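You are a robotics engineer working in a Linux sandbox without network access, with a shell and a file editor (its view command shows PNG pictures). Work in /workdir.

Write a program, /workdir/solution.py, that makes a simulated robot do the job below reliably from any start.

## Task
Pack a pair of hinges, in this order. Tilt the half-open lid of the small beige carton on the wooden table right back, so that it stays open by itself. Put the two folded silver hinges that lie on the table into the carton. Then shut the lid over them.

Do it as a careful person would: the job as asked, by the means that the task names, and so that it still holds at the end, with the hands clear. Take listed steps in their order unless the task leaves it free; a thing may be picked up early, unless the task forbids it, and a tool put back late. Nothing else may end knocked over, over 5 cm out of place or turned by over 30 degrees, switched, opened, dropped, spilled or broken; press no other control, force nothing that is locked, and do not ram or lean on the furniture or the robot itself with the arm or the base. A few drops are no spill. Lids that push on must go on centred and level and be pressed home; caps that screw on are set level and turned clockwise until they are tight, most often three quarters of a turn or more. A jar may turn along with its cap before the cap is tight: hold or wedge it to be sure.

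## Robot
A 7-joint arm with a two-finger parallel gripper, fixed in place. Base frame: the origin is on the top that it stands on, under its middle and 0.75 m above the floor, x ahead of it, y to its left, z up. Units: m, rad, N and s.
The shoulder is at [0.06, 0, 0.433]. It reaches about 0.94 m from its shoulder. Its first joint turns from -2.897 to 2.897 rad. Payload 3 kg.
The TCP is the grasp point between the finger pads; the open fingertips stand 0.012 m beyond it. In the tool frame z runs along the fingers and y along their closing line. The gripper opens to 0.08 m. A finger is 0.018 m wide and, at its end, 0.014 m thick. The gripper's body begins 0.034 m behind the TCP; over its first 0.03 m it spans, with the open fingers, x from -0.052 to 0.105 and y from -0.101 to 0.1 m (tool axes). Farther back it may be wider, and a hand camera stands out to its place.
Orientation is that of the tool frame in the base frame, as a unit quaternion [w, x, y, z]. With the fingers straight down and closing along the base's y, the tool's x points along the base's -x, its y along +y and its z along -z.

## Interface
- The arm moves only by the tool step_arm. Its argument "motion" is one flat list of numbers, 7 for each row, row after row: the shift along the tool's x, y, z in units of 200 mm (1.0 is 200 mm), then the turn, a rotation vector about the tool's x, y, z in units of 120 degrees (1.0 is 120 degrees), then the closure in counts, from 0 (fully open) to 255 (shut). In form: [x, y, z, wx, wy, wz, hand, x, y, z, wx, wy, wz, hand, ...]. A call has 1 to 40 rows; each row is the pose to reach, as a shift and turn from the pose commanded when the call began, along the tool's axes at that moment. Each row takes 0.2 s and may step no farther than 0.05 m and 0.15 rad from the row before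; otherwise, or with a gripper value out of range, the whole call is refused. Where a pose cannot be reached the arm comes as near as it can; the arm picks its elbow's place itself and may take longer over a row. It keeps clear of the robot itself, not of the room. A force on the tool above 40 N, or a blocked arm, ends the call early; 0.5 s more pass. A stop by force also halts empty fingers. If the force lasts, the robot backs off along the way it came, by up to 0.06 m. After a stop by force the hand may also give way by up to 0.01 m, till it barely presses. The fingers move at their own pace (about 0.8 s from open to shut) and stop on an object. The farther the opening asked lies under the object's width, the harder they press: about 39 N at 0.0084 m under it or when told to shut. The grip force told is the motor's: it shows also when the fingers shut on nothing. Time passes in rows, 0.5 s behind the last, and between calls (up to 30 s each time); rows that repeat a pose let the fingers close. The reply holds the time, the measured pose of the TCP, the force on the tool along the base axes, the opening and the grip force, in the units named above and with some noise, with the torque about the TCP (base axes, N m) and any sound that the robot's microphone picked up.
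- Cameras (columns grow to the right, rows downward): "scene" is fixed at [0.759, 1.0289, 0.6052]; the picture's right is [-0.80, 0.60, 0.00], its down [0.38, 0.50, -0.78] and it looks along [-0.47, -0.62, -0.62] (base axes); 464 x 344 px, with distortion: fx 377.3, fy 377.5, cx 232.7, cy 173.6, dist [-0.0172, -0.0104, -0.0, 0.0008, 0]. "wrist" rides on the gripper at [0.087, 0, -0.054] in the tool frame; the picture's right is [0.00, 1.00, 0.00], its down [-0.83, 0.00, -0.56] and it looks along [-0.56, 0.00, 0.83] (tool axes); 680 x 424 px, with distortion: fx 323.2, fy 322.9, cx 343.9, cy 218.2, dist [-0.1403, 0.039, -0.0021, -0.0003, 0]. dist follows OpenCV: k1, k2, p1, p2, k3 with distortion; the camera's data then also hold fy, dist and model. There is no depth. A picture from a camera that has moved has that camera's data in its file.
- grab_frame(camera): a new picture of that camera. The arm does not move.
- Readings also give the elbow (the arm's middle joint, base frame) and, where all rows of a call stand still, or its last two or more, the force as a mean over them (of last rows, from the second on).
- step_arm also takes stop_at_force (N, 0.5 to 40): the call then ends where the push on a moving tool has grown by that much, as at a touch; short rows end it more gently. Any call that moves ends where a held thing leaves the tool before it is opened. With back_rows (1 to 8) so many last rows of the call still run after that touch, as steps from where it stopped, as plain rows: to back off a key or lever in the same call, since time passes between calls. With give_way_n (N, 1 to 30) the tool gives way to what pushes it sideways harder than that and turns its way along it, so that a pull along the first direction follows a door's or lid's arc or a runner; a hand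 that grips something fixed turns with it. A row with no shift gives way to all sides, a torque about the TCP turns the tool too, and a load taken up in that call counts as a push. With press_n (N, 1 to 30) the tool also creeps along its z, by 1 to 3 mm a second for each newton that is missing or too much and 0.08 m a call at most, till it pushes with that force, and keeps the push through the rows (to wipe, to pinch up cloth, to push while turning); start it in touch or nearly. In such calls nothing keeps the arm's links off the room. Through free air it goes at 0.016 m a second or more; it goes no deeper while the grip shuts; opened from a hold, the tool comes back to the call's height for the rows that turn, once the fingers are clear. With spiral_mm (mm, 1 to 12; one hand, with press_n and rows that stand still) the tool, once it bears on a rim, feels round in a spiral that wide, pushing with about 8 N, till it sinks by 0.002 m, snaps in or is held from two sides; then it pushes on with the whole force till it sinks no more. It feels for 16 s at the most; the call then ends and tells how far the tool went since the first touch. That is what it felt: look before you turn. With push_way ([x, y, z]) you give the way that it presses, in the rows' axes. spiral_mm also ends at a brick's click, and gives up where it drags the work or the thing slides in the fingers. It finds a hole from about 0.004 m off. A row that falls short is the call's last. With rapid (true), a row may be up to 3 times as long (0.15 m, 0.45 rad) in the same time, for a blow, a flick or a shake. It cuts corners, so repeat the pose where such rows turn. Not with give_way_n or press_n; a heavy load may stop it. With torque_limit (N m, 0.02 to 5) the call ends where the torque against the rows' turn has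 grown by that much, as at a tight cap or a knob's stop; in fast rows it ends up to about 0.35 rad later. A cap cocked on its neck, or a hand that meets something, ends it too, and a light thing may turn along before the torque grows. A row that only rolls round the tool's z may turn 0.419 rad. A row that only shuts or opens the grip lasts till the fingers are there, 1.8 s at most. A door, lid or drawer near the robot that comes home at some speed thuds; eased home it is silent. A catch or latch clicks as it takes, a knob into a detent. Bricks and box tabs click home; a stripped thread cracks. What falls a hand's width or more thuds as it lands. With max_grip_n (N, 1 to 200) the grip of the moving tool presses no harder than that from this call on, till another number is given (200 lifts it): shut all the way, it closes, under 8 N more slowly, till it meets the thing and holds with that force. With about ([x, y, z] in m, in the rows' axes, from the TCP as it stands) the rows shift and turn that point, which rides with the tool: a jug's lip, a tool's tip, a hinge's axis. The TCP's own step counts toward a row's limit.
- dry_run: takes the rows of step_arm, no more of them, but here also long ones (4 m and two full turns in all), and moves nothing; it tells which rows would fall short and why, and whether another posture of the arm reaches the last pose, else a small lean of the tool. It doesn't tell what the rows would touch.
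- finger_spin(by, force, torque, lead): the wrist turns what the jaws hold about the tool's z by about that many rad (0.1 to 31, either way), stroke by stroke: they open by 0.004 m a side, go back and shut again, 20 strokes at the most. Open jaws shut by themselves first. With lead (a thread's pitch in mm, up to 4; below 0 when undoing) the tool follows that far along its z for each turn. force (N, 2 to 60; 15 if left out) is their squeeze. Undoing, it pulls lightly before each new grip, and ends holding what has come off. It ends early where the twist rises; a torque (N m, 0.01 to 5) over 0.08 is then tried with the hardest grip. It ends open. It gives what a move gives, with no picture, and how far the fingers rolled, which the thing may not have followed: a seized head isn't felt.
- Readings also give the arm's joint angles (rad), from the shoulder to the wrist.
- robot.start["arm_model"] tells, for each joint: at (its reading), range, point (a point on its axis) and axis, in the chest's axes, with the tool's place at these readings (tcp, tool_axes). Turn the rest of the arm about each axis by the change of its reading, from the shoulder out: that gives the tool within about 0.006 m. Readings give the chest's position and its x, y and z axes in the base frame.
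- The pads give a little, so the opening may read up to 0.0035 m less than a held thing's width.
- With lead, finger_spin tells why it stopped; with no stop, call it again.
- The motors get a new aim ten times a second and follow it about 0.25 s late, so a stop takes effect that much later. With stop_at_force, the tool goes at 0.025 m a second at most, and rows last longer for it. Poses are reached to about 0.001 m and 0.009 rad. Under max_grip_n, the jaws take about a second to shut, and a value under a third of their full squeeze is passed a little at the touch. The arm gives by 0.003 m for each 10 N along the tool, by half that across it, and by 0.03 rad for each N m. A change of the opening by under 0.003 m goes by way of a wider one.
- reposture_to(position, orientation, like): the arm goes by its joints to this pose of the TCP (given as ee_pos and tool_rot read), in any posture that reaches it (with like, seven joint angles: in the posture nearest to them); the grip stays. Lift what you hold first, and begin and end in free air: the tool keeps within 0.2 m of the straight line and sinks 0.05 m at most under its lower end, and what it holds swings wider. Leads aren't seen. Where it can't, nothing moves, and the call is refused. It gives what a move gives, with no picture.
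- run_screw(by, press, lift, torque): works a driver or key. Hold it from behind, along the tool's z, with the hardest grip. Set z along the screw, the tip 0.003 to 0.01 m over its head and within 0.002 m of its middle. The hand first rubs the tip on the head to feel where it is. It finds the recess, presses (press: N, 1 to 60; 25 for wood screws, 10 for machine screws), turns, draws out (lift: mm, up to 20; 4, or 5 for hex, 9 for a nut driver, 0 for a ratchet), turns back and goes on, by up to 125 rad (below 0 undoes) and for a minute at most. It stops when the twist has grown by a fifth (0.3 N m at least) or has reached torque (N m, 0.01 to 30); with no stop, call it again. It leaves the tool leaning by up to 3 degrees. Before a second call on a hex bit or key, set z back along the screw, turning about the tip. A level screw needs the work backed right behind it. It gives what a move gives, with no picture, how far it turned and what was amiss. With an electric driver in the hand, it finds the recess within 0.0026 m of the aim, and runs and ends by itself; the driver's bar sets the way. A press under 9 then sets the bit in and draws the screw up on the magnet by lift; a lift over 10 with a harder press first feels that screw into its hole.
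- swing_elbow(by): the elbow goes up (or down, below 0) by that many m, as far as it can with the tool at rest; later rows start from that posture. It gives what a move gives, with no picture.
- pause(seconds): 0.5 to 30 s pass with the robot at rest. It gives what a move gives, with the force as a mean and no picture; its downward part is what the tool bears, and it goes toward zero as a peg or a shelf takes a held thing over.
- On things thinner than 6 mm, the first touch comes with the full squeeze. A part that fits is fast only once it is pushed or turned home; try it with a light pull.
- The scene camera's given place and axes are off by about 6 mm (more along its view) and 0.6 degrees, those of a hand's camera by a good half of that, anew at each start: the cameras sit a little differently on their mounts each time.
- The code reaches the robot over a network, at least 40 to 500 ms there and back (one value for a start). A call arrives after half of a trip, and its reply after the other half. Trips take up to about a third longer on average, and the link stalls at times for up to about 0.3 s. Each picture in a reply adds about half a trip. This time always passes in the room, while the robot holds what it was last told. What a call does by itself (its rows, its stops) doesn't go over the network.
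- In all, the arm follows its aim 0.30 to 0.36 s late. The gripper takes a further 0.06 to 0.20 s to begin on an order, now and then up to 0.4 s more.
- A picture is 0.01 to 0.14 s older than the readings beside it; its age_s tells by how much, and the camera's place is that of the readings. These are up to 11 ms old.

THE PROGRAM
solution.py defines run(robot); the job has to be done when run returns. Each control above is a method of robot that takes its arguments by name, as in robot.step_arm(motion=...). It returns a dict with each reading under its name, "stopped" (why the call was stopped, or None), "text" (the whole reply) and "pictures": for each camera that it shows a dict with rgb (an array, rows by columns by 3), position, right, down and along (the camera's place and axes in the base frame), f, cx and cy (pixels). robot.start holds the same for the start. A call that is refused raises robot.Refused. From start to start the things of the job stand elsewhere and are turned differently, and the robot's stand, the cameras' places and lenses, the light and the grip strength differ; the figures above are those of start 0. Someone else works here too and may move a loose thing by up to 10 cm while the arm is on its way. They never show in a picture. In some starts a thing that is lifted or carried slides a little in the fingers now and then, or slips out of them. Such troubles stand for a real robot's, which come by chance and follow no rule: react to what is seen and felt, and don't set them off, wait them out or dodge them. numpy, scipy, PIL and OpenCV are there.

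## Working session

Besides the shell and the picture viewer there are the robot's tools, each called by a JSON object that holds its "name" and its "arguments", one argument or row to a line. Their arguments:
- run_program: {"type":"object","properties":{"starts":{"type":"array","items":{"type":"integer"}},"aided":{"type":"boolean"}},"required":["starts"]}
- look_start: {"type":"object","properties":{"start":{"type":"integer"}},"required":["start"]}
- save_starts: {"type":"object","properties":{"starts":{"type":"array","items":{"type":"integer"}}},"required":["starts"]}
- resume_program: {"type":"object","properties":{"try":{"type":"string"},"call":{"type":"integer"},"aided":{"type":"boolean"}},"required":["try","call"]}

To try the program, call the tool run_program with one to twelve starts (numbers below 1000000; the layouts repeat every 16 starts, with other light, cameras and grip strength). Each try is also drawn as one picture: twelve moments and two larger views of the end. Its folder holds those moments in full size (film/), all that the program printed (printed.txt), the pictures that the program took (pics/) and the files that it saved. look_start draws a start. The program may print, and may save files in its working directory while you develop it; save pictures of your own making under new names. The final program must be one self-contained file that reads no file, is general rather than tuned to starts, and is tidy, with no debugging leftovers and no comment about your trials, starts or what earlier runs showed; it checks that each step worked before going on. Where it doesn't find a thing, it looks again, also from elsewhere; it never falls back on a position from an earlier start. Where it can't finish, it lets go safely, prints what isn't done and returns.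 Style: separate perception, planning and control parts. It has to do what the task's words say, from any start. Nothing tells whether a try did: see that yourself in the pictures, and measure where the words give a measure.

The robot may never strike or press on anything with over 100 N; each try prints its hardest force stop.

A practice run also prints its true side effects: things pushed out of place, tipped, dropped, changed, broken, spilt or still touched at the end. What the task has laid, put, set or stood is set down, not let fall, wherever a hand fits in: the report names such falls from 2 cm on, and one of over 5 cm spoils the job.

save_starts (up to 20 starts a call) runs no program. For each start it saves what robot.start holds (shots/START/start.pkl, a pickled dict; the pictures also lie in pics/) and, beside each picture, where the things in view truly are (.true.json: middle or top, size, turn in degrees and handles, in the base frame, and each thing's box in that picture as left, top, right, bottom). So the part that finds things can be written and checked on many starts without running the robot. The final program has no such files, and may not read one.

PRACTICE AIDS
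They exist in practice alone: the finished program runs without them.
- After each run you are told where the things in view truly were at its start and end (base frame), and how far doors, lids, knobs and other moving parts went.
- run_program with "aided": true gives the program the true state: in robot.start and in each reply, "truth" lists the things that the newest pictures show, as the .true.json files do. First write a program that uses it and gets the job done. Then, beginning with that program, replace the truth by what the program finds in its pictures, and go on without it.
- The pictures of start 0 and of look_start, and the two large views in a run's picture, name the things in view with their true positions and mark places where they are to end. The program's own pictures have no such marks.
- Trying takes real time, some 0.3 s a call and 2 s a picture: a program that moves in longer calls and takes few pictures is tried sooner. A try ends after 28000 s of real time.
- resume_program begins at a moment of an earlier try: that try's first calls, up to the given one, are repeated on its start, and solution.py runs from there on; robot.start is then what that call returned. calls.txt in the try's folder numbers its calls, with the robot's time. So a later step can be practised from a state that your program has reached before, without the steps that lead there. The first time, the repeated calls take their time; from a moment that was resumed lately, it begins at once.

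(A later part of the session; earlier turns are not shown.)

{"name": "run_program", "arguments": {
  "starts": [9,15,7,5,8,4],
  "aided": true
}}

```text
start 9: the program ran to its end; ended at 86 s after 45 calls; force stops 0; side effects: none; picture: runs/007_start9/film.png
truly, at the start (base frame, m): carton lid middle [0.572, 0.489, 0.045], turned to 65.0 degrees (shut 0.0, open 150.0); butt hinge middle [0.65, 0.57, 0.003], turned 72.0 degrees; hinge carton top [0.566, 0.495, 0.001], turned -135.0 degrees; butt hinge middle [0.224, 0.311, 0.003], turned 56.0 degrees; twin electrodes middle [0.702, 0.147, 0.135], slid to -0.0 (shut 0.0, open 0.031); bench welder main switch middle [0.62, -0.007, 0.106], turned to 0.0 degrees (shut 0.0, open 90.0); welding shuttle middle [0.649, 0.143, 0.028], slid to 0.0 (shut 0.0, open 0.105); bench welder heat dial middle [0.572, -0.056, 0.106], turned to 0.0 degrees (shut -50.0, open 50.0); bench welder weld button middle [0.615, -0.106, 0.211], slid to -0.0 (shut 0.0, open 0.005); bench welder counter reset button middle [0.525, -0.105, 0.107], slid to -0.0 (shut 0.0, open 0.003); steel flap blank middle [0.46, 0.0, 0.001], turned -114.0 degrees; hinge carton middle [0.566, 0.495, 0.014], turned -135.0 degrees; hinge leaf middle [0.223, 0.309, 0.005], turned to 180.0 degrees (shut 180.0, open 0.0); steel flap blank middle [0.366, -0.047, 0.001], turned -148.0 degrees
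truly, at the end (base frame, m): carton lid middle [0.551, 0.507, 0.027], turned to -0.0 degrees (shut 0.0, open 150.0); butt hinge middle [0.65, 0.57, 0.003], turned 72.0 degrees; hinge carton top [0.553, 0.506, 0.001], turned -135.0 degrees; butt hinge middle [0.456, 0.349, 0.01], turned 127.0 degrees; hinge carton middle [0.553, 0.506, 0.014], turned -135.0 degrees; hinge leaf middle [0.649, 0.568, 0.005], turned to 180.0 degrees (shut 180.0, open 0.0); hinge leaf middle [0.459, 0.346, 0.001], turned to 126.3 degrees (shut 180.0, open 0.0); welding shuttle middle [0.649, 0.143, 0.028], slid to 0.0 (shut 0.0, open 0.105)
truly, parts that move: carton lid turns from 0 (shut) to 150 (open) degrees: 65 at the start, -0 to 80.4 on the way, -0 at the end; twin electrodes slides from 0 (shut) to 31 (open) mm: -0 at the start, -0 to -0 on the way, -0 at the end; bench welder main switch turns from 0 (shut) to 90 (open) degrees: 0 at the start, 0 to 0 on the way, 0 at the end; welding shuttle slides from 0 (shut) to 105 (open) mm: 0 at the start, 0 to 0 on the way, 0 at the end; bench welder heat dial turns from -50 (shut) to 50 (open) degrees: 0 at the start, 0 to 0 on the way, 0 at the end; bench welder weld button slides from 0 (shut) to 5 (open) mm: -0 at the start, -0 to -0 on the way, -0 at the end; bench welder counter reset button slides from 0 (shut) to 3 (open) mm: -0 at the start, -0 to -0 on the way, -0 at the end; hinge leaf turns from 180 (shut) to 0 (open) degrees: 180 at the start, 179.9 to 180 on the way, 179.9 at the end

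start 15: the program ran to its end; ended at 141 s after 75 calls; force stops 0; side effects: none; picture: runs/007_start15/film.png
truly, at the start (base frame, m): carton lid middle [0.55, -0.059, 0.045], turned to 65.0 degrees (shut 0.0, open 150.0); butt hinge middle [0.809, 0.026, 0.003], turned 161.0 degrees; hinge carton top [0.55, -0.05, 0.001], turned 180.0 degrees; butt hinge middle [0.272, -0.017, 0.003], turned 76.0 degrees; hinge carton middle [0.55, -0.05, 0.014], turned 180.0 degrees; hinge leaf middle [0.272, -0.019, 0.005], turned to 180.0 degrees (shut 180.0, open 0.0); hinge leaf middle [0.81, 0.025, 0.005], turned to 180.0 degrees (shut 180.0, open 0.0)
truly, at the end (base frame, m): carton lid middle [0.549, -0.042, 0.027], turned to -0.0 degrees (shut 0.0, open 150.0); hinge carton top [0.549, -0.045, 0.001], turned -180.0 degrees; hinge carton middle [0.549, -0.045, 0.014], turned -180.0 degrees; welding shuttle middle [0.36, -0.357, 0.028], slid to 0.0 (shut 0.0, open 0.105); twin electrodes middle [0.4, -0.393, 0.135], slid to -0.0 (shut 0.0, open 0.031)
truly, parts that move: carton lid turns from 0 (shut) to 150 (open) degrees: 65 at the start, -0 to 150 on the way, -0 at the end; hinge leaf turns from 180 (shut) to 0 (open) degrees: 180 at the start, 180 to 180 on the way, 180 at the end; hinge leaf turns from 180 (shut) to 0 (open) degrees: 180 at the start, 180 to 180 on the way, 180 at the end; twin electrodes slides from 0 (shut) to 31 (open) mm: -0 at the start, -0 to -0 on the way, -0 at the end; hinge leaf turns from 180 (shut) to 0 (open) degrees: 180 at the start, 178.4 to 180 on the way, 178.4 at the end; welding shuttle slides from 0 (shut) to 105 (open) mm: 0 at the start, 0 to 0 on the way, 0 at the end; hinge leaf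 turns from 180 (shut) to 0 (open) degrees: 178.7 at the start, 178.7 to 178.7 on the way, 178.7 at the end; hinge leaf turns from 180 (shut) to 0 (open) degrees: 178.7 at the start, 178.7 to 178.7 on the way, 178.7 at the end

start 7: the program ran to its end; ended at 118 s after 69 calls; force stops 0; side effects: none; picture: runs/007_start7/film.png
truly, at the start (base frame, m): carton lid middle [0.431, 0.347, 0.045], turned to 65.0 degrees (shut 0.0, open 150.0); butt hinge middle [0.364, 0.392, 0.003], turned 32.0 degrees; hinge carton top [0.424, 0.354, 0.001], turned -135.0 degrees; butt hinge middle [0.191, 0.277, 0.003], turned 35.0 degrees; hinge leaf middle [0.363, 0.391, 0.005], turned to 180.0 degrees (shut 180.0, open 0.0); hinge leaf middle [0.19, 0.276, 0.005], turned to 180.0 degrees (shut 180.0, open 0.0); hinge carton middle [0.424, 0.354, 0.014], turned -135.0 degrees
truly, at the end (base frame, m): carton lid middle [0.419, 0.359, 0.027], turned to -0.0 degrees (shut 0.0, open 150.0); butt hinge middle [0.38, 0.38, 0.011], turned 142.0 degrees; hinge carton top [0.421, 0.357, 0.001], turned -135.0 degrees; hinge carton middle [0.421, 0.357, 0.014], turned -135.0 degrees; hinge leaf middle [0.388, 0.374, 0.001], turned to 90.2 degrees (shut 180.0, open 0.0); welding shuttle middle [0.507, 0.002, 0.028], slid to 0.0 (shut 0.0, open 0.105); twin electrodes middle [0.561, 0.005, 0.135], slid to -0.0 (shut 0.0, open 0.031)
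truly, parts that move: carton lid turns from 0 (shut) to 150 (open) degrees: 65 at the start, -0 to 150 on the way, -0 at the end; hinge leaf turns from 180 (shut) to 0 (open) degrees: 180 at the start, 180 to 180 on the way, 180 at the end; hinge leaf turns from 180 (shut) to 0 (open) degrees: 180 at the start, 180 to 180 on the way, 180 at the end; twin electrodes slides from 0 (shut) to 31 (open) mm: -0 at the start, -0 to -0 on the way, -0 at the end; welding shuttle slides from 0 (shut) to 105 (open) mm: 0 at the start, 0 to 0 on the way, 0 at the end; hinge leaf turns from 180 (shut) to 0 (open) degrees: 180 at the start, 180 to 180 on the way, 180 at the end; hinge leaf turns from 180 (shut) to 0 (open) degrees: 179.9 at the start, 179.9 to 179.9 on the way, 179.9 at the end; hinge leaf turns from 180 (shut) to 0 (open) degrees: 90.2 at the start, 90.2 to 90.2 on the way, 90.2 at the end

start 5: the program ran to its end; ended at 116 s after 58 calls; force stops 0; side effects: none; picture: runs/007_start5/film.png
truly, at the start (base frame, m): carton lid middle [0.431, 0.347, 0.045], turned to 65.0 degrees (shut 0.0, open 150.0); butt hinge middle [0.476, 0.49, 0.003], turned -125.0 degrees; hinge carton top [0.424, 0.354, 0.001], turned -135.0 degrees; butt hinge middle [0.488, 0.308, 0.003], turned -37.0 degrees; twin electrodes middle [0.561, 0.005, 0.135], slid to -0.0 (shut 0.0, open 0.031); bench welder main switch middle [0.479, -0.149, 0.106], turned to 0.0 degrees (shut 0.0, open 90.0); bench welder weld button middle [0.474, -0.247, 0.211], slid to -0.0 (shut 0.0, open 0.005); bench welder heat dial middle [0.43, -0.197, 0.106], turned to 0.0 degrees (shut -50.0, open 50.0); welding shuttle middle [0.507, 0.002, 0.028], slid to 0.0 (shut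 0.0, open 0.105); bench welder counter reset button middle [0.384, -0.247, 0.107], slid to -0.0 (shut 0.0, open 0.003); steel flap blank middle [0.318, -0.141, 0.001], turned -114.0 degrees; steel flap blank middle [0.225, -0.188, 0.001], turned -148.0 degrees; hinge leaf middle [0.486, 0.309, 0.005], turned to 180.0 degrees (shut 180.0, open 0.0)
truly, at the end (base frame, m): carton lid middle [0.418, 0.357, 0.027], turned to -0.0 degrees (shut 0.0, open 150.0); hinge carton top [0.42, 0.356, 0.001], turned -135.0 degrees; butt hinge middle [0.488, 0.308, 0.003], turned -37.0 degrees; hinge carton middle [0.42, 0.356, 0.014], turned -135.0 degrees; hinge leaf middle [0.486, 0.309, 0.005], turned to 180.0 degrees (shut 180.0, open 0.0); welding shuttle middle [0.507, 0.002, 0.028], slid to 0.0 (shut 0.0, open 0.105); twin electrodes middle [0.561, 0.005, 0.135], slid to -0.0 (shut 0.0, open 0.031)
truly, parts that move: carton lid turns from 0 (shut) to 150 (open) degrees: 65 at the start, -0 to 150 on the way, -0 at the end; twin electrodes slides from 0 (shut) to 31 (open) mm: -0 at the start, -0 to -0 on the way, -0 at the end; bench welder main switch turns from 0 (shut) to 90 (open) degrees: 0 at the start, 0 to 0 on the way, 0 at the end; bench welder weld button slides from 0 (shut) to 5 (open) mm: -0 at the start, -0 to -0 on the way, -0 at the end; bench welder heat dial turns from -50 (shut) to 50 (open) degrees: 0 at the start, 0 to 0 on the way, 0 at the end; welding shuttle slides from 0 (shut) to 105 (open) mm: 0 at the start, 0 to 0 on the way, 0 at the end; bench welder counter reset button slides from 0 (shut) to 3 (open) mm: -0 at the start, -0 to -0 on the way, -0 at the end; hinge leaf turns from 180 (shut) to 0 (open) degrees: 180 at the start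, 180 to 180 on the way, 180 at the end

start 8: the program crashed; ended at 68 s after 33 calls; force stops 0; side effects: tray hinge is still touched; tray hinge leaf is still touched; picture: runs/007_start8/film.png
truly, at the start (base frame, m): carton lid middle [0.466, 0.383, 0.045], turned to 65.0 degrees (shut 0.0, open 150.0); butt hinge middle [0.588, 0.647, 0.003], turned 132.0 degrees; hinge carton top [0.46, 0.389, 0.001], turned -135.0 degrees; butt hinge middle [0.293, 0.221, 0.003], turned 99.0 degrees; hinge leaf middle [0.293, 0.219, 0.005], turned to 180.0 degrees (shut 180.0, open 0.0); hinge carton middle [0.46, 0.389, 0.014], turned -135.0 degrees
truly, at the end (base frame, m): carton lid middle [0.462, 0.385, 0.044], turned to 120.4 degrees (shut 0.0, open 150.0); butt hinge middle [0.587, 0.648, 0.022], turned 132.0 degrees; hinge carton top [0.443, 0.404, 0.001], turned -134.0 degrees; butt hinge middle [0.293, 0.221, 0.003], turned 99.0 degrees; hinge leaf middle [0.588, 0.647, 0.024], turned to 180.0 degrees (shut 180.0, open 0.0); hinge carton middle [0.443, 0.404, 0.014], turned -134.0 degrees; steel flap blank middle [0.772, 0.765, 0.006], turned -116.0 degrees; steel flap blank middle [0.786, 0.757, 0.008], turned -107.0 degrees; steel flap blank middle [0.802, 0.751, 0.013], turned -123.0 degrees; steel flap blank middle [0.818, 0.74, 0.011], turned -102.0 degrees; steel flap blank middle [0.834, 0.732, 0.011], turned -107.0 degrees; steel flap blank middle [0.946, 0.642, 0.01], turned -166.0 degrees; steel flap blank middle [0.945, 0.644, 0.004], turned 179.0 degrees; steel flap blank middle [0.963, 0.583, 0.007], turned 17.0 degrees
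truly, parts that move: carton lid turns from 0 (shut) to 150 (open) degrees: 65 at the start, 65 to 120.6 on the way, 120.4 at the end; hinge leaf turns from 180 (shut) to 0 (open) degrees: 180 at the start, 180 to 180 on the way, 180 at the end; twin electrodes slides from 0 (shut) to 31 (open) mm: -0 at the start, -0 to -0 on the way, -0 at the end; hinge leaf turns from 180 (shut) to 0 (open) degrees: 180 at the start, 180 to 180 on the way, 180 at the end; hinge leaf turns from 180 (shut) to 0 (open) degrees: 180 at the start, 180 to 180 on the way, 180 at the end; welding shuttle slides from 0 (shut) to 105 (open) mm: 0 at the start, 0 to 0 on the way, 0 at the end
Traceback (most recent call last):
  File "solution.py", line 511, in run
    go(q.shifted(0.05*UP)); C=carton(snap('over')); rep('over')
       ^^^^^^^^^
AttributeError: 'NoneType' object has no attribute 'shifted'

start 4: the program ran to its end; ended at 129 s after 72 calls; force stops 0; side effects: none; picture: runs/007_start4/film.png
truly, at the start (base frame, m): carton lid middle [0.431, 0.347, 0.045], turned to 65.0 degrees (shut 0.0, open 150.0); butt hinge middle [0.506, 0.396, 0.003], turned -115.0 degrees; hinge carton top [0.424, 0.354, 0.001], turned -135.0 degrees; butt hinge middle [0.28, 0.111, 0.003], turned 45.0 degrees; twin electrodes middle [0.561, 0.005, 0.135], slid to -0.0 (shut 0.0, open 0.031); welding shuttle middle [0.507, 0.002, 0.028], slid to 0.0 (shut 0.0, open 0.105); bench welder main switch middle [0.479, -0.149, 0.106], turned to 0.0 degrees (shut 0.0, open 90.0); bench welder heat dial middle [0.43, -0.197, 0.106], turned to 0.0 degrees (shut -50.0, open 50.0); bench welder weld button middle [0.474, -0.247, 0.211], slid to -0.0 (shut 0.0, open 0.005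); hinge leaf middle [0.279, 0.11, 0.005], turned to 180.0 degrees (shut 180.0, open 0.0); steel flap blank middle [0.318, -0.141, 0.001], turned -114.0 degrees; hinge carton middle [0.424, 0.354, 0.014], turned -135.0 degrees; hinge leaf middle [0.507, 0.397, 0.005], turned to 180.0 degrees (shut 180.0, open 0.0)
truly, at the end (base frame, m): carton lid middle [0.42, 0.358, 0.027], turned to -0.0 degrees (shut 0.0, open 150.0); hinge carton top [0.422, 0.357, 0.001], turned -135.0 degrees; hinge carton middle [0.422, 0.357, 0.014], turned -135.0 degrees; welding shuttle middle [0.507, 0.002, 0.028], slid to 0.0 (shut 0.0, open 0.105); twin electrodes middle [0.561, 0.005, 0.135], slid to -0.0 (shut 0.0, open 0.031)
truly, parts that move: carton lid turns from 0 (shut) to 150 (open) degrees: 65 at the start, -0 to 150 on the way, -0 at the end; twin electrodes slides from 0 (shut) to 31 (open) mm: -0 at the start, -0 to -0 on the way, -0 at the end; welding shuttle slides from 0 (shut) to 105 (open) mm: 0 at the start, 0 to 0 on the way, 0 at the end; bench welder main switch turns from 0 (shut) to 90 (open) degrees: 0 at the start, 0 to 0 on the way, 0 at the end; bench welder heat dial turns from -50 (shut) to 50 (open) degrees: 0 at the start, 0 to 0 on the way, 0 at the end; bench welder weld button slides from 0 (shut) to 5 (open) mm: -0 at the start, -0 to -0 on the way, -0 at the end; hinge leaf turns from 180 (shut) to 0 (open) degrees: 180 at the start, 180 to 180 on the way, 180 at the end; hinge leaf turns from 180 (shut) to 0 (open) degrees: 180 at the start, 180 to 180 on the way, 180 at the end
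```

```bash
cd /workdir; for d in runs/007*; do echo $d; grep -v -E '^(shut|swing|pinch|rel|press )' $d/notes.txt | sed 's/lid \[150.0\]//; s/ \[\]$//' | cut -c1-170; done
```

```text
runs/007_start15
pressed F [-0.4, 0.0, -0.2] w 0.0001  [([0.549, -0.045, 0.002], -180.0)] []
[0.809 0.026 0.002] [(-1, 10), (-1, 5), (-1, 15), (-1, 0), (-1, 20), (1, 0), (-1, 25), (1, 5)]
down [0.3 0.  0.3] F [0.1, 0.0, 0.5] w 0.036  [([0.549, -0.045, 0.001], -180.0)] [([0.809, 0.026, 0.003], 161.0, 0)]
grip F [-0.2, -0.1, -0.2] w 0.0206  [([0.549, -0.045, 0.001], -180.0)] [([0.809, 0.025, 0.003], 161.0, 0)]
over F [-0.2, 0.0, -0.9] w 0.0206  [([0.549, -0.045, 0.001], -180.0)] [([0.542, -0.045, 0.075], -90.0, 32)]
in F [-0.6, -0.5, -0.3] w 0.0206  [([0.549, -0.045, 0.001], -180.0)] [([0.541, -0.047, 0.025], -91.0, 33)]
placed F [-1.6, -0.8, -0.9] w 0.0266  [([0.549, -0.045, 0.001], -180.0)] [([0.545, -0.047, 0.004], -90.0, 0)]
[ 0.272 -0.017  0.002] [(-1, 10), (1, 10), (-1, 5), (1, 5), (1, 15), (-1, 0), (1, 0), (1, 20), (1, 25), (-1, 15)]
down [ 0.4 -0.6  0.2] F [0.1, -0.3, 0.2] w 0.0357  [([0.549, -0.045, 0.001], -180.0)] [([0.272, -0.017, 0.003], 76.0, 0)]
grip F [0.5, -0.7, 4.2] w 0.0206  [([0.549, -0.045, 0.001], -180.0)] [([0.272, -0.017, 0.003], 76.0, 0)]
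over F [-0.2, 0.2, -0.4] w 0.0205  [([0.549, -0.045, 0.001], -180.0)] [([0.545, -0.047, 0.004], -90.0, 0), ([0.555, -0.044, 0.077], 89.0, 26)]
in F [0.9, 0.2, -0.3] w 0.0205  [([0.549, -0.045, 0.001], -180.0)] [([0.545, -0.047, 0.004], -90.0, 0), ([0.555, -0.047, 0.025], 89.0, 26)]
placed F [-0.5, -0.6, -0.1] w 0.0274  [([0.549, -0.046, 0.001], -179.0)] [([0.545, -0.048, 0.004], -89.0, 0), ([0.555, -0.047, 0.009], 90.0, 0)]
end F [1.0, 0.0, 0.0] w 0.0 lid [-0.0] [([0.549, -0.045, 0.001], -180.0)] [([0.555, -0.046, 0.009], 90.0, 0)]
runs/007_start4
pressed F [0.0, -0.3, 0.1] w 0.0  [([0.423, 0.356, 0.002], -135.0)] []
[0.506 0.396 0.002] [(-1, 20), (-1, 15), (-1, 25), (-1, 10)]
down [0.5 0.1 0.2] F [-0.8, -0.1, 0.9] w 0.0362  [([0.423, 0.356, 0.001], -135.0)] [([0.506, 0.396, 0.003], -115.0, 0)]
grip F [0.5, 0.7, 1.6] w 0.0204  [([0.423, 0.356, 0.001], -135.0)] [([0.506, 0.396, 0.003], -115.0, 0)]
over F [0.1, -0.6, -0.5] w 0.0204  [([0.423, 0.356, 0.001], -135.0)] [([0.42, 0.352, 0.071], -45.0, 28)]
in F [-1.0, 0.3, -1.0] w 0.0204  [([0.423, 0.356, 0.001], -135.0)] [([0.419, 0.352, 0.022], -45.0, 28)]
placed F [-0.4, 0.4, 0.0] w 0.0263  [([0.423, 0.356, 0.001], -135.0)] [([0.421, 0.353, 0.004], -45.0, 0)]
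[0.28  0.111 0.002] [(1, 10), (1, 5), (1, 15), (-1, 0), (1, 0), (1, 20), (-1, 5), (1, 25)]
down [ 0.3 -0.3  0.3] F [-0.1, -1.2, 1.1] w 0.0365  [([0.423, 0.356, 0.001], -135.0)] [([0.28, 0.111, 0.003], 45.0, 0)]
grip F [0.2, -0.2, 1.4] w 0.0206  [([0.423, 0.356, 0.001], -135.0)] [([0.28, 0.111, 0.003], 44.0, 0)]
over F [-0.1, -0.2, -0.3] w 0.0206  [([0.423, 0.356, 0.001], -135.0)] [([0.421, 0.353, 0.004], -45.0, 0), ([0.418, 0.352, 0.075], 135.0, 26)]
in F [-0.2, 0.3, 0.2] w 0.0206  [([0.423, 0.356, 0.001], -135.0)] [([0.421, 0.353, 0.004], -45.0, 0), ([0.42, 0.351, 0.025], 135.0, 26)]
placed F [0.0, 0.1, -0.3] w 0.0264  [([0.423, 0.356, 0.001], -135.0)] [([0.421, 0.353, 0.004], -45.0, 0), ([0.421, 0.353, 0.009], 136.0, 0)]
end F [0.2, 0.8, -0.3] w 0.0001 lid [-0.0] [([0.422, 0.357, 0.001], -135.0)] [([0.421, 0.353, 0.009], 136.0, 0)]
runs/007_start5
pressed F [-0.3, 0.0, -0.3] w 0.0 lid [149.2] [([0.421, 0.355, 0.001], -135.0)] [([0.488, 0.308, 0.003], -37.0, 0)]
[0.476 0.49  0.002] [(1, 10), (1, 5), (-1, 5), (1, 15), (-1, 0), (1, 0), (1, 20), (-1, 10), (1, 25)]
down [1.2 0.2 0.4] F [-0.7, -1.1, 2.6] w 0.036 lid [149.4] [([0.421, 0.355, 0.001], -135.0)] [([0.476, 0.49, 0.003], -125.0, 0)]
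grip F [-0.7, 0.0, 1.7] w 0.0205 lid [149.4] [([0.421, 0.355, 0.001], -135.0)] [([0.476, 0.491, 0.003], -125.0, 0)]
over F [0.2, 0.6, -0.7] w 0.0205 lid [149.4] [([0.421, 0.355, 0.001], -135.0)] [([0.427, 0.359, 0.073], -45.0, 32)]
in F [0.8, 0.2, -0.7] w 0.0205 lid [149.4] [([0.421, 0.355, 0.001], -135.0)] [([0.428, 0.36, 0.025], -45.0, 32), ([0.488, 0.308, 0.003], -37.0, 0)]
placed F [0.1, -0.1, 0.4] w 0.0266  [([0.421, 0.355, 0.001], -135.0)] [([0.426, 0.358, 0.004], -46.0, 0)]
[0.488 0.308 0.002]
end F [0.2, 0.7, -0.3] w 0.0 lid [-0.0] [([0.42, 0.356, 0.001], -135.0)] []
runs/007_start7
pressed F [-0.3, -0.4, 0.2] w 0.0004  [([0.422, 0.356, 0.002], -135.0)] []
[0.364 0.392 0.002] [(-1, 10), (-1, 5), (-1, 15), (-1, 0), (-1, 20), (-1, 25), (1, 0), (1, 5)]
down [-0.8 -0.3  0.4] F [-0.4, -1.2, 0.8] w 0.0362  [([0.422, 0.356, 0.001], -135.0)] [([0.364, 0.392, 0.003], 32.0, 0)]
grip F [0.7, -0.6, -0.2] w 0.0205  [([0.422, 0.356, 0.001], -135.0)] [([0.364, 0.391, 0.003], 32.0, 0)]
INT stopped in row 10: the held thing left the tool; the commanded pose is now the measured one
int F [0.4, -0.2, -0.3] w 0.0  [([0.422, 0.355, 0.001], -134.0)] [([0.38, 0.38, 0.011], -143.0, 90)]
[0.191 0.277 0.002] [(-1, 15), (-1, 10), (-1, 20), (-1, 25), (-1, 5)]
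down [ 0.2 -0.2  0.2] F [-0.6, 0.5, 0.3] w 0.036  [([0.422, 0.355, 0.001], -134.0)] [([0.191, 0.277, 0.003], 35.0, 0)]
grip F [1.0, 0.0, 3.8] w 0.0207  [([0.422, 0.355, 0.001], -134.0)] [([0.192, 0.277, 0.003], 35.0, 0)]
over F [0.0, -0.6, -0.5] w 0.0206  [([0.422, 0.355, 0.001], -134.0)] [([0.42, 0.352, 0.074], -45.0, 24)]
in F [0.7, -0.3, 0.0] w 0.0206  [([0.422, 0.355, 0.001], -134.0)] [([0.38, 0.38, 0.011], 142.0, 90), ([0.419, 0.35, 0.024], -44.0, 24)]
placed F [0.0, 0.2, -0.1] w 0.0269  [([0.422, 0.355, 0.001], -135.0)] [([0.421, 0.353, 0.004], -44.0, 0)]
end F [0.5, 0.0, 0.2] w 0.0 lid [-0.0] [([0.421, 0.357, 0.001], -135.0)] []
runs/007_start8
pressed F [0.1, 0.1, 0.4] w 0.0 lid [120.6] [([0.445, 0.402, 0.009], -134.0)] []
[0.588 0.647 0.002] [(-1, 20), (-1, 25), (-1, 15)]
down [-0.9  0.2  0.2] F [-0.7, -0.6, 1.1] w 0.036 lid [120.4] [([0.443, 0.404, 0.001], -134.0)] [([0.588, 0.647, 0.003], 132.0, 0)]
grip F [0.4, -0.9, 2.8] w 0.0204 lid [120.4] [([0.443, 0.404, 0.001], -134.0)] [([0.588, 0.648, 0.003], 132.0, 0)]
runs/007_start9
pressed F [0.2, 0.0, 0.0] w 0.0 lid [41.6] [([0.553, 0.506, 0.001], -135.0)] []
[0.65  0.57  0.002]
[0.224 0.311 0.002] [(-1, 10), (1, 10), (-1, 5), (1, 5), (-1, 15), (1, 15), (-1, 0), (1, 0), (-1, 20), (1, 20), (-1, 25), (1, 25)]
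down [0.4 1.1 0.3] F [-1.6, 0.5, 0.5] w 0.036 lid [41.6] [([0.553, 0.506, 0.001], -135.0)] [([0.224, 0.311, 0.003], 56.0, 0)]
grip F [0.5, 0.0, 0.4] w 0.0204 lid [41.6] [([0.553, 0.506, 0.001], -135.0)] [([0.225, 0.312, 0.003], 56.0, 0)]
INT stopped in row 11: the held thing left the tool; the commanded pose is now the measured one
int F [0.2, -0.1, -0.1] w 0.0 lid [41.6] [([0.553, 0.506, 0.001], -135.0)] []
end F [0.4, 0.1, -0.3] w 0.0 lid [-0.0] [([0.553, 0.506, 0.001], -135.0)] []
```

```bash
cd /workdir && ls && ls src dev runs && cat src/0_head.py
```

```text
dev
pics
runs
shots
solution.py
src
start0
dev:
cam.py
e1.py
e2.py
e3.py
e4.py
e5.py
lib0.py
m.png
m_scene0.png
m_scene1.png
m_wrist0.png
m_wrist1.png
mont.py
show.py
summ.py
t1.py
t2.py
t3.py
t4.py
t5.py

runs:
002_start0
003_start0
004_start0
004_start3
005_start3
006_start3
007_start15
007_start4
007_start5
007_start7
007_start8
007_start9

src:
0_head.py
2_plan.py
3_ctl.py
"""Pack two folded hinges: open the carton's lid, lay the hinges in, shut the lid.

The file has five parts: shapes, perception, planning, control and the job itself.
Lengths are in metres and angles in radians, in the robot's base frame; the table is z = 0.
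"""
from dataclasses import dataclass, replace

import cv2
import numpy as np
from scipy.optimize import least_squares, minimize
from scipy.spatial.transform import Rotation

rad = np.radians
UP = np.array([0.0, 0.0, 1.0])


class Trouble(Exception):
    """A step that cannot be finished."""


# ======================================================================================
# Shapes
# ======================================================================================

HINGE_HALF = np.array([0.0375, 0.011, 0.0025])
CARTON_HALF_LENGTH, CARTON_HALF_WIDTH, CARTON_HEIGHT, CARD = 0.0475, 0.017, 0.027, 0.0015
LID_LENGTH, LID_STOP = 0.035, rad(150)
FLAP_RADIUS, FLAP_DEPTH, FLAP_HALF_LENGTH = 0.0322, 0.0075, 0.0427

FINGER_TIP, FINGER_HALF_WIDTH, FINGER_THICKNESS, MAX_OPENING = 0.012, 0.009, 0.014, 0.08
CAMERA_PLACE, CAMERA_SLANT = np.array([0.087, 0.0, -0.054]), rad(34.3)


def level(angle):
    """The level unit vector that points at this angle."""
    return np.array([np.cos(angle), np.sin(angle), 0.0])


def bearing(vector):
    return float(np.arctan2(vector[1], vector[0]))


def turn(rotation_vector):
    return cv2.Rodrigues(np.asarray(rotation_vector, float))[0]


def turn_between(first, second):
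    """The rotation vector from one set of axes to another, along the first."""
    return Rotation.from_matrix(first.T @ second).as_rotvec()


def gap(first, second):
    """The distance between two places, seen from above."""
    return float(np.hypot(first[0] - second[0], first[1] - second[1]))


@dataclass(frozen=True)
class Pose:
    """A place and three axes (the columns of a rotation matrix)."""
    place: np.ndarray
    axes: np.ndarray

    def outer(self, points):
        return self.place + np.asarray(points) @ self.axes.T

    def inner(self, points):
        return (np.asarray(points) - self.place) @ self.axes

    def shifted(self, shift):
        return Pose(self.place + shift, self.axes)

    def backed(self, distance):
        return self.shifted(-distance * self.axes[:, 2])

    def carrying(self, pose):
        return Pose(self.outer(pose.place), self.axes @ pose.axes)

    def holding(self, pose):
        return Pose(self.inner(pose.place), self.axes.T @ pose.axes)


CORNERS = np.array([[x, y, z] for x in (-1, 1) for y in (-1, 1) for z in (-1, 1)], float)
EDGES = np.array([(i, i | bit) for i in range(8) for bit in (1, 2, 4) if not i & bit])


@dataclass(frozen=True)
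class Box:
    pose: Pose
    half: np.ndarray

    @staticmethod
    def spanning(frame, low, high):
        low, high = np.array(low, float), np.array(high, float)
        return Box(Pose(frame.outer((low + high) / 2), frame.axes), np.abs(high - low) / 2)

    def corners(self):
        return self.pose.outer(CORNERS * self.half)

    def outline(self, spacing=0.003):
        """Points along all twelve edges."""
        return np.vstack([np.linspace(a, b, 2 + int(np.linalg.norm(b - a) / spacing))
                          for a, b in self.corners()[EDGES]])

    def distance(self, points):
        """Signed distances of points from the box."""
        beyond = np.abs(self.pose.inner(points)) - self.half
        return np.linalg.norm(np.maximum(beyond, 0), axis=-1) + np.minimum(beyond.max(-1), 0)

    def hides(self, eye, points, slack=0.0002):
        """Which points the box hides from the eye."""
        start = self.pose.inner(eye)
        way = self.pose.inner(points) - start
        way[np.abs(way) < 1e-9] = 1e-9
        low, high = (slack - self.half - start) / way, (self.half - slack - start) / way
        enter, leave = np.minimum(low, high).max(-1), np.maximum(low, high).min(-1)
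        return (enter < leave) & (enter < 1) & (leave > 0)


BASE = Pose(np.zeros(3), np.eye(3))
STAND = Box.spanning(BASE, [-0.25, -0.125, 0.06], [0.15, 0.212, 0.105])


def level_pose(x, y, z, yaw):
    return Pose(np.array([x, y, z]), turn(UP * yaw))


def hinge_box(pose):
    """A folded hinge: its x runs along the knuckle, its z through the leaves."""
    return Box(pose, HINGE_HALF)


def finger_boxes(tool, opening):
    steps = [(FINGER_TIP, -0.007, FINGER_THICKNESS), (-0.007, -0.02, 0.022), (-0.02, -0.034, 0.028)]
    return [Box.spanning(tool, [-FINGER_HALF_WIDTH, side * opening / 2, front],
                         [FINGER_HALF_WIDTH, side * (opening / 2 + thickness), back])
            for front, back, thickness in steps for side in (-1, 1)]


def palm_boxes(tool):
    return [Box.spanning(tool, [-0.052, -0.045, -0.2], [0.045, 0.045, -0.034]),
            Box.spanning(tool, [-0.033, -0.103, -0.1], [0.033, 0.103, -0.034]),
            Box.spanning(tool, [0.03, -0.028, -0.11], [0.112, 0.028, -0.034])]


@dataclass(frozen=True)
class Carton:
    """The carton: its x runs along the lid's fold and its y from the fold to the front."""
    x: float
    y: float
    yaw: float
    lid: float

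    @property
    def frame(self):
        return level_pose(self.x, self.y, 0.0, self.yaw)

    @property
    def place(self):
        return np.array([self.x, self.y, 0.0])

    def lid_frame(self, angle=None):
        """At the fold: y runs out along the lid and z through its printed face."""
        fold = np.array([0.0, -CARTON_HALF_WIDTH - CARD / 2, CARTON_HEIGHT])
        return self.frame.carrying(Pose(fold, turn([self.lid if angle is None else angle, 0, 0])))

    def body_box(self):
        a, b = CARTON_HALF_LENGTH, CARTON_HALF_WIDTH
        return Box.spanning(self.frame, [-a, -b, 0], [a, b, CARTON_HEIGHT])

    def wall_boxes(self):
        a, b, h, frame = CARTON_HALF_LENGTH, CARTON_HALF_WIDTH, CARTON_HEIGHT, self.frame
        return [Box.spanning(frame, low, high) for s in (-1, 1) for low, high in (
            ([-a, s * b, 0], [a, s * (b - CARD), h]), ([s * a, -b, 0], [s * (a - CARD), b, h]))]

    def lid_boxes(self):
        lid, a, f = self.lid_frame(), CARTON_HALF_LENGTH, FLAP_HALF_LENGTH
        return [Box.spanning(lid, [-a, 0, 0], [a, LID_LENGTH, CARD]),
                Box.spanning(lid, [-f, FLAP_RADIUS - CARD / 2, -FLAP_DEPTH], [f, FLAP_RADIUS + CARD / 2, 0])]

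    def boxes(self):
        return [self.body_box()] + self.lid_boxes()
```

```bash
cd /workdir && cat src/2_plan.py src/3_ctl.py
```

```text
# ======================================================================================
# Planning
# ======================================================================================

SHOULDER = np.array([0.06, 0.0, 0.433])
WRIST_BACK, WRIST_SIDE = 0.207, 0.088
WRIST_SPAN = (0.225, 0.715)
WRIST_TWIST = (rad(70), rad(380))
TRAVEL_HEIGHT, SURVEY_HEIGHT = 0.09, 0.40
PINCH_OPENING, PICK_OPENING, RELEASE_OPENING = 0.023, 0.036, 0.027
PINCH_RADIUS, PINCH_END = 0.030, rad(119)


def tool_axes(heading, lean=0.0):
    """Fingers down and the camera's side at this heading; a lean points the fingers that way."""
    ahead = level(heading)
    return np.column_stack([ahead, np.cross(-UP, ahead), -UP]) @ turn([0, lean, 0])


def tool_with(point, at, axes):
    """The pose with these axes that brings a point of the tool to a place."""
    return Pose(at - axes @ np.asarray(point), axes)


def azimuth(place):
    return bearing(place - SHOULDER)


def swing_of(pose):
    """The rotation vector that takes fingers from straight down to this pose's lean."""
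    axis = np.cross(-UP, pose.axes[:, 2])
    size = np.linalg.norm(axis)
    return axis if size < 1e-9 else axis / size * np.arctan2(size, -pose.axes[2, 2])


def twist_of(pose):
    """The hand's heading from the arm's own, counted round the way that the last joint can go."""
    heading = bearing(turn(-swing_of(pose)) @ pose.axes[:, 0])
    return (heading - azimuth(pose.place) - rad(45)) % (2 * np.pi) + rad(45)


def wrist_span(pose):
    """How far the wrist is from the shoulder."""
    x, y, z = pose.backed(WRIST_BACK).inner(SHOULDER)
    return float(np.hypot(np.hypot(x, y) - WRIST_SIDE, z))


def in_reach(pose):
    return (WRIST_SPAN[0] <= wrist_span(pose) <= WRIST_SPAN[1]
            and WRIST_TWIST[0] <= twist_of(pose) <= WRIST_TWIST[1])


def within_reach(pose, margin=0.003):
    """The pose, drawn in or pushed out as far as the arm needs."""
    outward = level(azimuth(pose.place))
    for _ in range(150):
        span = wrist_span(pose)
        if span > WRIST_SPAN[1] - margin:
            pose = pose.shifted(-0.002 * outward)
        elif span < WRIST_SPAN[0] + margin:
            pose = pose.shifted(0.002 * outward)
        else:
            break
    return pose


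def clearance(first, second):
    """The least distance between two groups of boxes; below zero they overlap."""
    least = 0.05
    for a in first:
        for b in second:
            if b.distance(a.pose.place) - np.linalg.norm(a.half) < least:
                least = min(least, a.distance(b.outline()).min(), b.distance(a.outline()).min())
    return least


def hand_clearance(tool, opening, obstacles):
    """The hand's distance from the obstacles, and the palm's from the table."""
    palm = palm_boxes(tool)
    lowest = min(box.corners()[:, 2].min() for box in palm)
    return min(lowest - 0.01, clearance(palm + finger_boxes(tool, opening), obstacles))


def travel(start, goal, height=TRAVEL_HEIGHT):
    """Up, across and down, turning the way that the wrist allows and keeping off the stand."""
    first, last = (np.array([*p.place[:2], max(p.place[2], height)]) for p in (start, goal))
    twists, swings = (twist_of(start), twist_of(goal)), (swing_of(start), swing_of(goal))
    count = 2 + int(max(np.linalg.norm(last - first) / 0.04, abs(twists[1] - twists[0]) / 0.25))
    across = []
    for share in np.linspace(0, 1, count):
        place = first + share * (last - first)
        heading = azimuth(place) + twists[0] + share * (twists[1] - twists[0])
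        axes = turn(swings[0] + share * (swings[1] - swings[0])) @ tool_axes(heading)
        pose = within_reach(Pose(place, axes))
        while clearance(palm_boxes(pose), [STAND]) < 0.012:
            pose = within_reach(pose.shifted(0.01 * UP))
        across.append(pose)
    return across + [goal]


def view_pose(target, heading, distance, lean=0.0):
    """The pose from which the hand's camera looks at the target, or the nearest in reach."""
    axes = tool_axes(heading, lean)
    sight = np.array([-np.sin(CAMERA_SLANT), 0, np.cos(CAMERA_SLANT)])
    return within_reach(tool_with(CAMERA_PLACE + distance * sight, target, axes), margin=0.01)


def survey_pose(target):
    """A pose above everything on the table with the target in the middle of the picture."""
    axes = tool_axes(azimuth(target) + np.pi, rad(15))
    place = target + 0.07 * axes[:, 0]
    return within_reach(Pose(np.array([*place[:2], SURVEY_HEIGHT]), axes), margin=0.02)


def pinch_pose(carton, angle, side, radius=PINCH_RADIUS):
    """Fingers along the lid, one on its printed face and one on the edge of its flap."""
    lid = carton.lid_frame(angle)
    along, out = side * lid.axes[:, 0], -lid.axes[:, 1]
    return Pose(lid.outer([0, radius, (CARD - FLAP_DEPTH) / 2]),
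                np.column_stack([along, np.cross(out, along), out]))


def pinch_arc(carton, first, last, side, sink):
    """Swing the pinched lid about its fold, sunk a little so that the carton stays on the table."""
    count = 2 + int(abs(last - first) / rad(3))
    return [pinch_pose(carton, angle, side, PINCH_RADIUS - sink) for angle in np.linspace(first, last, count)]


def flap_press_arc(carton, heading):
    """The shut fingertips ride on the flap's edge and take the lid down to its stop."""
    angles = np.arange(carton.lid - rad(4), LID_STOP + rad(2), rad(3))
    return [tool_with([0, 0, FINGER_TIP], carton.lid_frame(angle).outer([0, FLAP_RADIUS, -FLAP_DEPTH]),
                      tool_axes(heading)).shifted(-0.0005 * UP) for angle in angles]


def shutting_arc(carton, side):
    """The shut fingers take the lid's edge up from behind, then its printed face down."""
    front = carton.frame.axes[:, 1]
    axes, overlap = tool_axes(bearing(side * front)), 0.007
    edge = [side * FINGER_HALF_WIDTH, 0, FINGER_TIP]
    poses = []
    for angle in np.linspace(carton.lid, 0, 2 + int(abs(carton.lid) / rad(6))):
        lid = carton.lid_frame(angle)
        touch = (lid.outer([0, LID_LENGTH, CARD]) - overlap * UP if angle > np.pi / 2
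                 else lid.outer([0, LID_LENGTH - overlap, CARD]))
        poses.append(tool_with(edge, touch, axes))
    start = poses[0].shifted(-0.008 * front + (0.008 * UP if carton.lid < rad(60) else 0))
    return [start] + poses


def pick_pose(hinge, end, lean):
    """Grip a hinge across one end, with the rest of it pointing to the camera's side."""
    ahead = end * level(bearing(hinge.axes[:, 0]))
    heel = np.array([*hinge.place[:2], 0.0]) - (HINGE_HALF[0] - 0.001) * ahead
    heel = heel + (2 * FINGER_HALF_WIDTH * ahead if lean < 0 else 0)
    edge = [FINGER_HALF_WIDTH if lean < 0 else -FINGER_HALF_WIDTH, 0, FINGER_TIP]
    return tool_with(edge, heel, tool_axes(bearing(ahead), lean))


def hover_over(pose, height):
    return within_reach(pose.shifted(height * UP), margin=0.0)


def pick_choices(hinge, obstacles):
    """(end, lean) of the grips that the hand fits into and reaches, the best first."""
    choices = []
    for end in (1, -1):
        for lean in rad([10, 5, 15, 0, 20, 25]):
            pose = pick_pose(hinge, end, lean)
            if in_reach(pose):
                room = min(hand_clearance(p, PICK_OPENING, obstacles) for p in (pose, hover_over(pose, 0.025)))
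                if room > 0.003:
                    cost = abs(lean - rad(9)) - 40 * min(room, 0.012) + 20 * max(0, wrist_span(pose) - 0.70)
                    choices.append((cost, end, lean))
    return [choice[1:] for choice in sorted(choices)]


def placing_pose(carton, held, side, floor):
    """The fingers don't fit into the carton: they stay over its rim and slant the hinge's free end
    down to the floor, no more steeply than they must. Returns None where no slant will do."""
    ahead = side * carton.frame.axes[:, 0]
    toe = held.outer([HINGE_HALF[0], 0, HINGE_HALF[2]])
    obstacles = carton.boxes()
    for lift in (0.0, 0.004, 0.008, 0.012):
        for slant in rad(np.arange(16, 37)):
            at = carton.place + (HINGE_HALF[0] + 0.001) * ahead + (floor + lift) * UP
            pose = tool_with(toe, at, tool_axes(bearing(ahead), -slant) @ held.axes.T)
            if (clearance(finger_boxes(pose, RELEASE_OPENING), obstacles) > 0.0015
                    and hand_clearance(pose, RELEASE_OPENING, obstacles) > 0.0015):
                return pose
    return None
# ======================================================================================
# Control
# ======================================================================================

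class Interrupted(Exception):
    """A move that ended before its last pose."""


class Arm:
    """Moves the hand through poses given in the base frame."""

    def __init__(self, robot):
        self.robot = robot
        self.closure = 0.0
        self._note(robot.start)
        self.aim = self.pose

    def _note(self, reading):
        self.reading = reading
        w, x, y, z = reading["tool_rot"]
        self.pose = Pose(np.array(reading["ee_pos"], float), Rotation.from_quat([x, y, z, w]).as_matrix())

    @property
    def opening(self):
        return float(self.reading["gripper_width"])

    def _rows(self, poses):
        return [float(value) for pose in poses for value in (
            *self.aim.inner(pose.place) / 0.2, *turn_between(self.aim.axes, pose.axes) / rad(120), self.closure)]

    def _steps(self, poses, step):
        steps, last = [], self.aim
        for pose in poses:
            shift, rotation = pose.place - last.place, turn_between(last.axes, pose.axes)
            count = 1 + int(max(np.linalg.norm(shift) / step, np.linalg.norm(rotation) / 0.14))
            steps += [Pose(last.place + shift * k / count, last.axes @ turn(rotation * k / count))
                      for k in range(1, count + 1)]
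            last = pose
        return steps

    def reaches(self, poses):
        """Whether the arm could go through these poses from where it is."""
        if len(poses) > 40:
            poses = [poses[k] for k in np.linspace(0, len(poses) - 1, 40).round().astype(int)]
        try:
            return "would fall short" not in self.robot.dry_run(motion=self._rows(poses))["text"]
        except self.robot.Refused:
            return False

    def move(self, poses, step=0.04, rest=1, bearing_down=False, **options):
        """Go through the poses. In free air the next move starts from the measured pose, which takes
        out the servo's error; while bearing down on something it starts from the commanded one."""
        steps = self._steps(poses, step)
        steps += steps[-1:] * rest
        while steps:
            turned = np.array([np.linalg.norm(turn_between(self.aim.axes, p.axes)) for p in steps[:40]])
            count = int(np.argmax(turned > 2.8)) or len(turned)
            part, steps = steps[:count], steps[count:]
            self._note(self.robot.step_arm(motion=self._rows(part), **options))
            self.aim = part[-1]
            astray = (np.linalg.norm(self.pose.place - self.aim.place) > 0.008
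                      or np.linalg.norm(turn_between(self.pose.axes, self.aim.axes)) > 0.04)
            if self.reading["stopped"] or astray:
                self.aim = self.pose
                raise Interrupted(self.reading["stopped"] or "the arm fell short")
        if not bearing_down:
            self.aim = self.pose

    def settle(self, pose, tolerance=0.0007):
        """Take out what is left between the hand and a pose in free air."""
        for _ in range(2):
            if np.linalg.norm(self.pose.place - pose.place) > tolerance:
                self.move([pose], step=0.005)

    def set_fingers(self, opening):
        """The opening for the moves to come."""
        self.closure = float(np.clip(255 * (1 - opening / MAX_OPENING), 0, 255))

    def grip(self, opening, rest=3, **options):
        """Move the fingers alone."""
        self.set_fingers(opening)
        self.move([self.aim], rest=rest, bearing_down=True, **options)

    def force(self):
        """The mean force on the hand at rest."""
        self._note(self.robot.pause(seconds=0.8))
        return np.array(self.reading["contact_force"], float)

    def picture(self, camera="wrist"):
        return self.robot.grab_frame(camera=camera)["pictures"][camera]
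```

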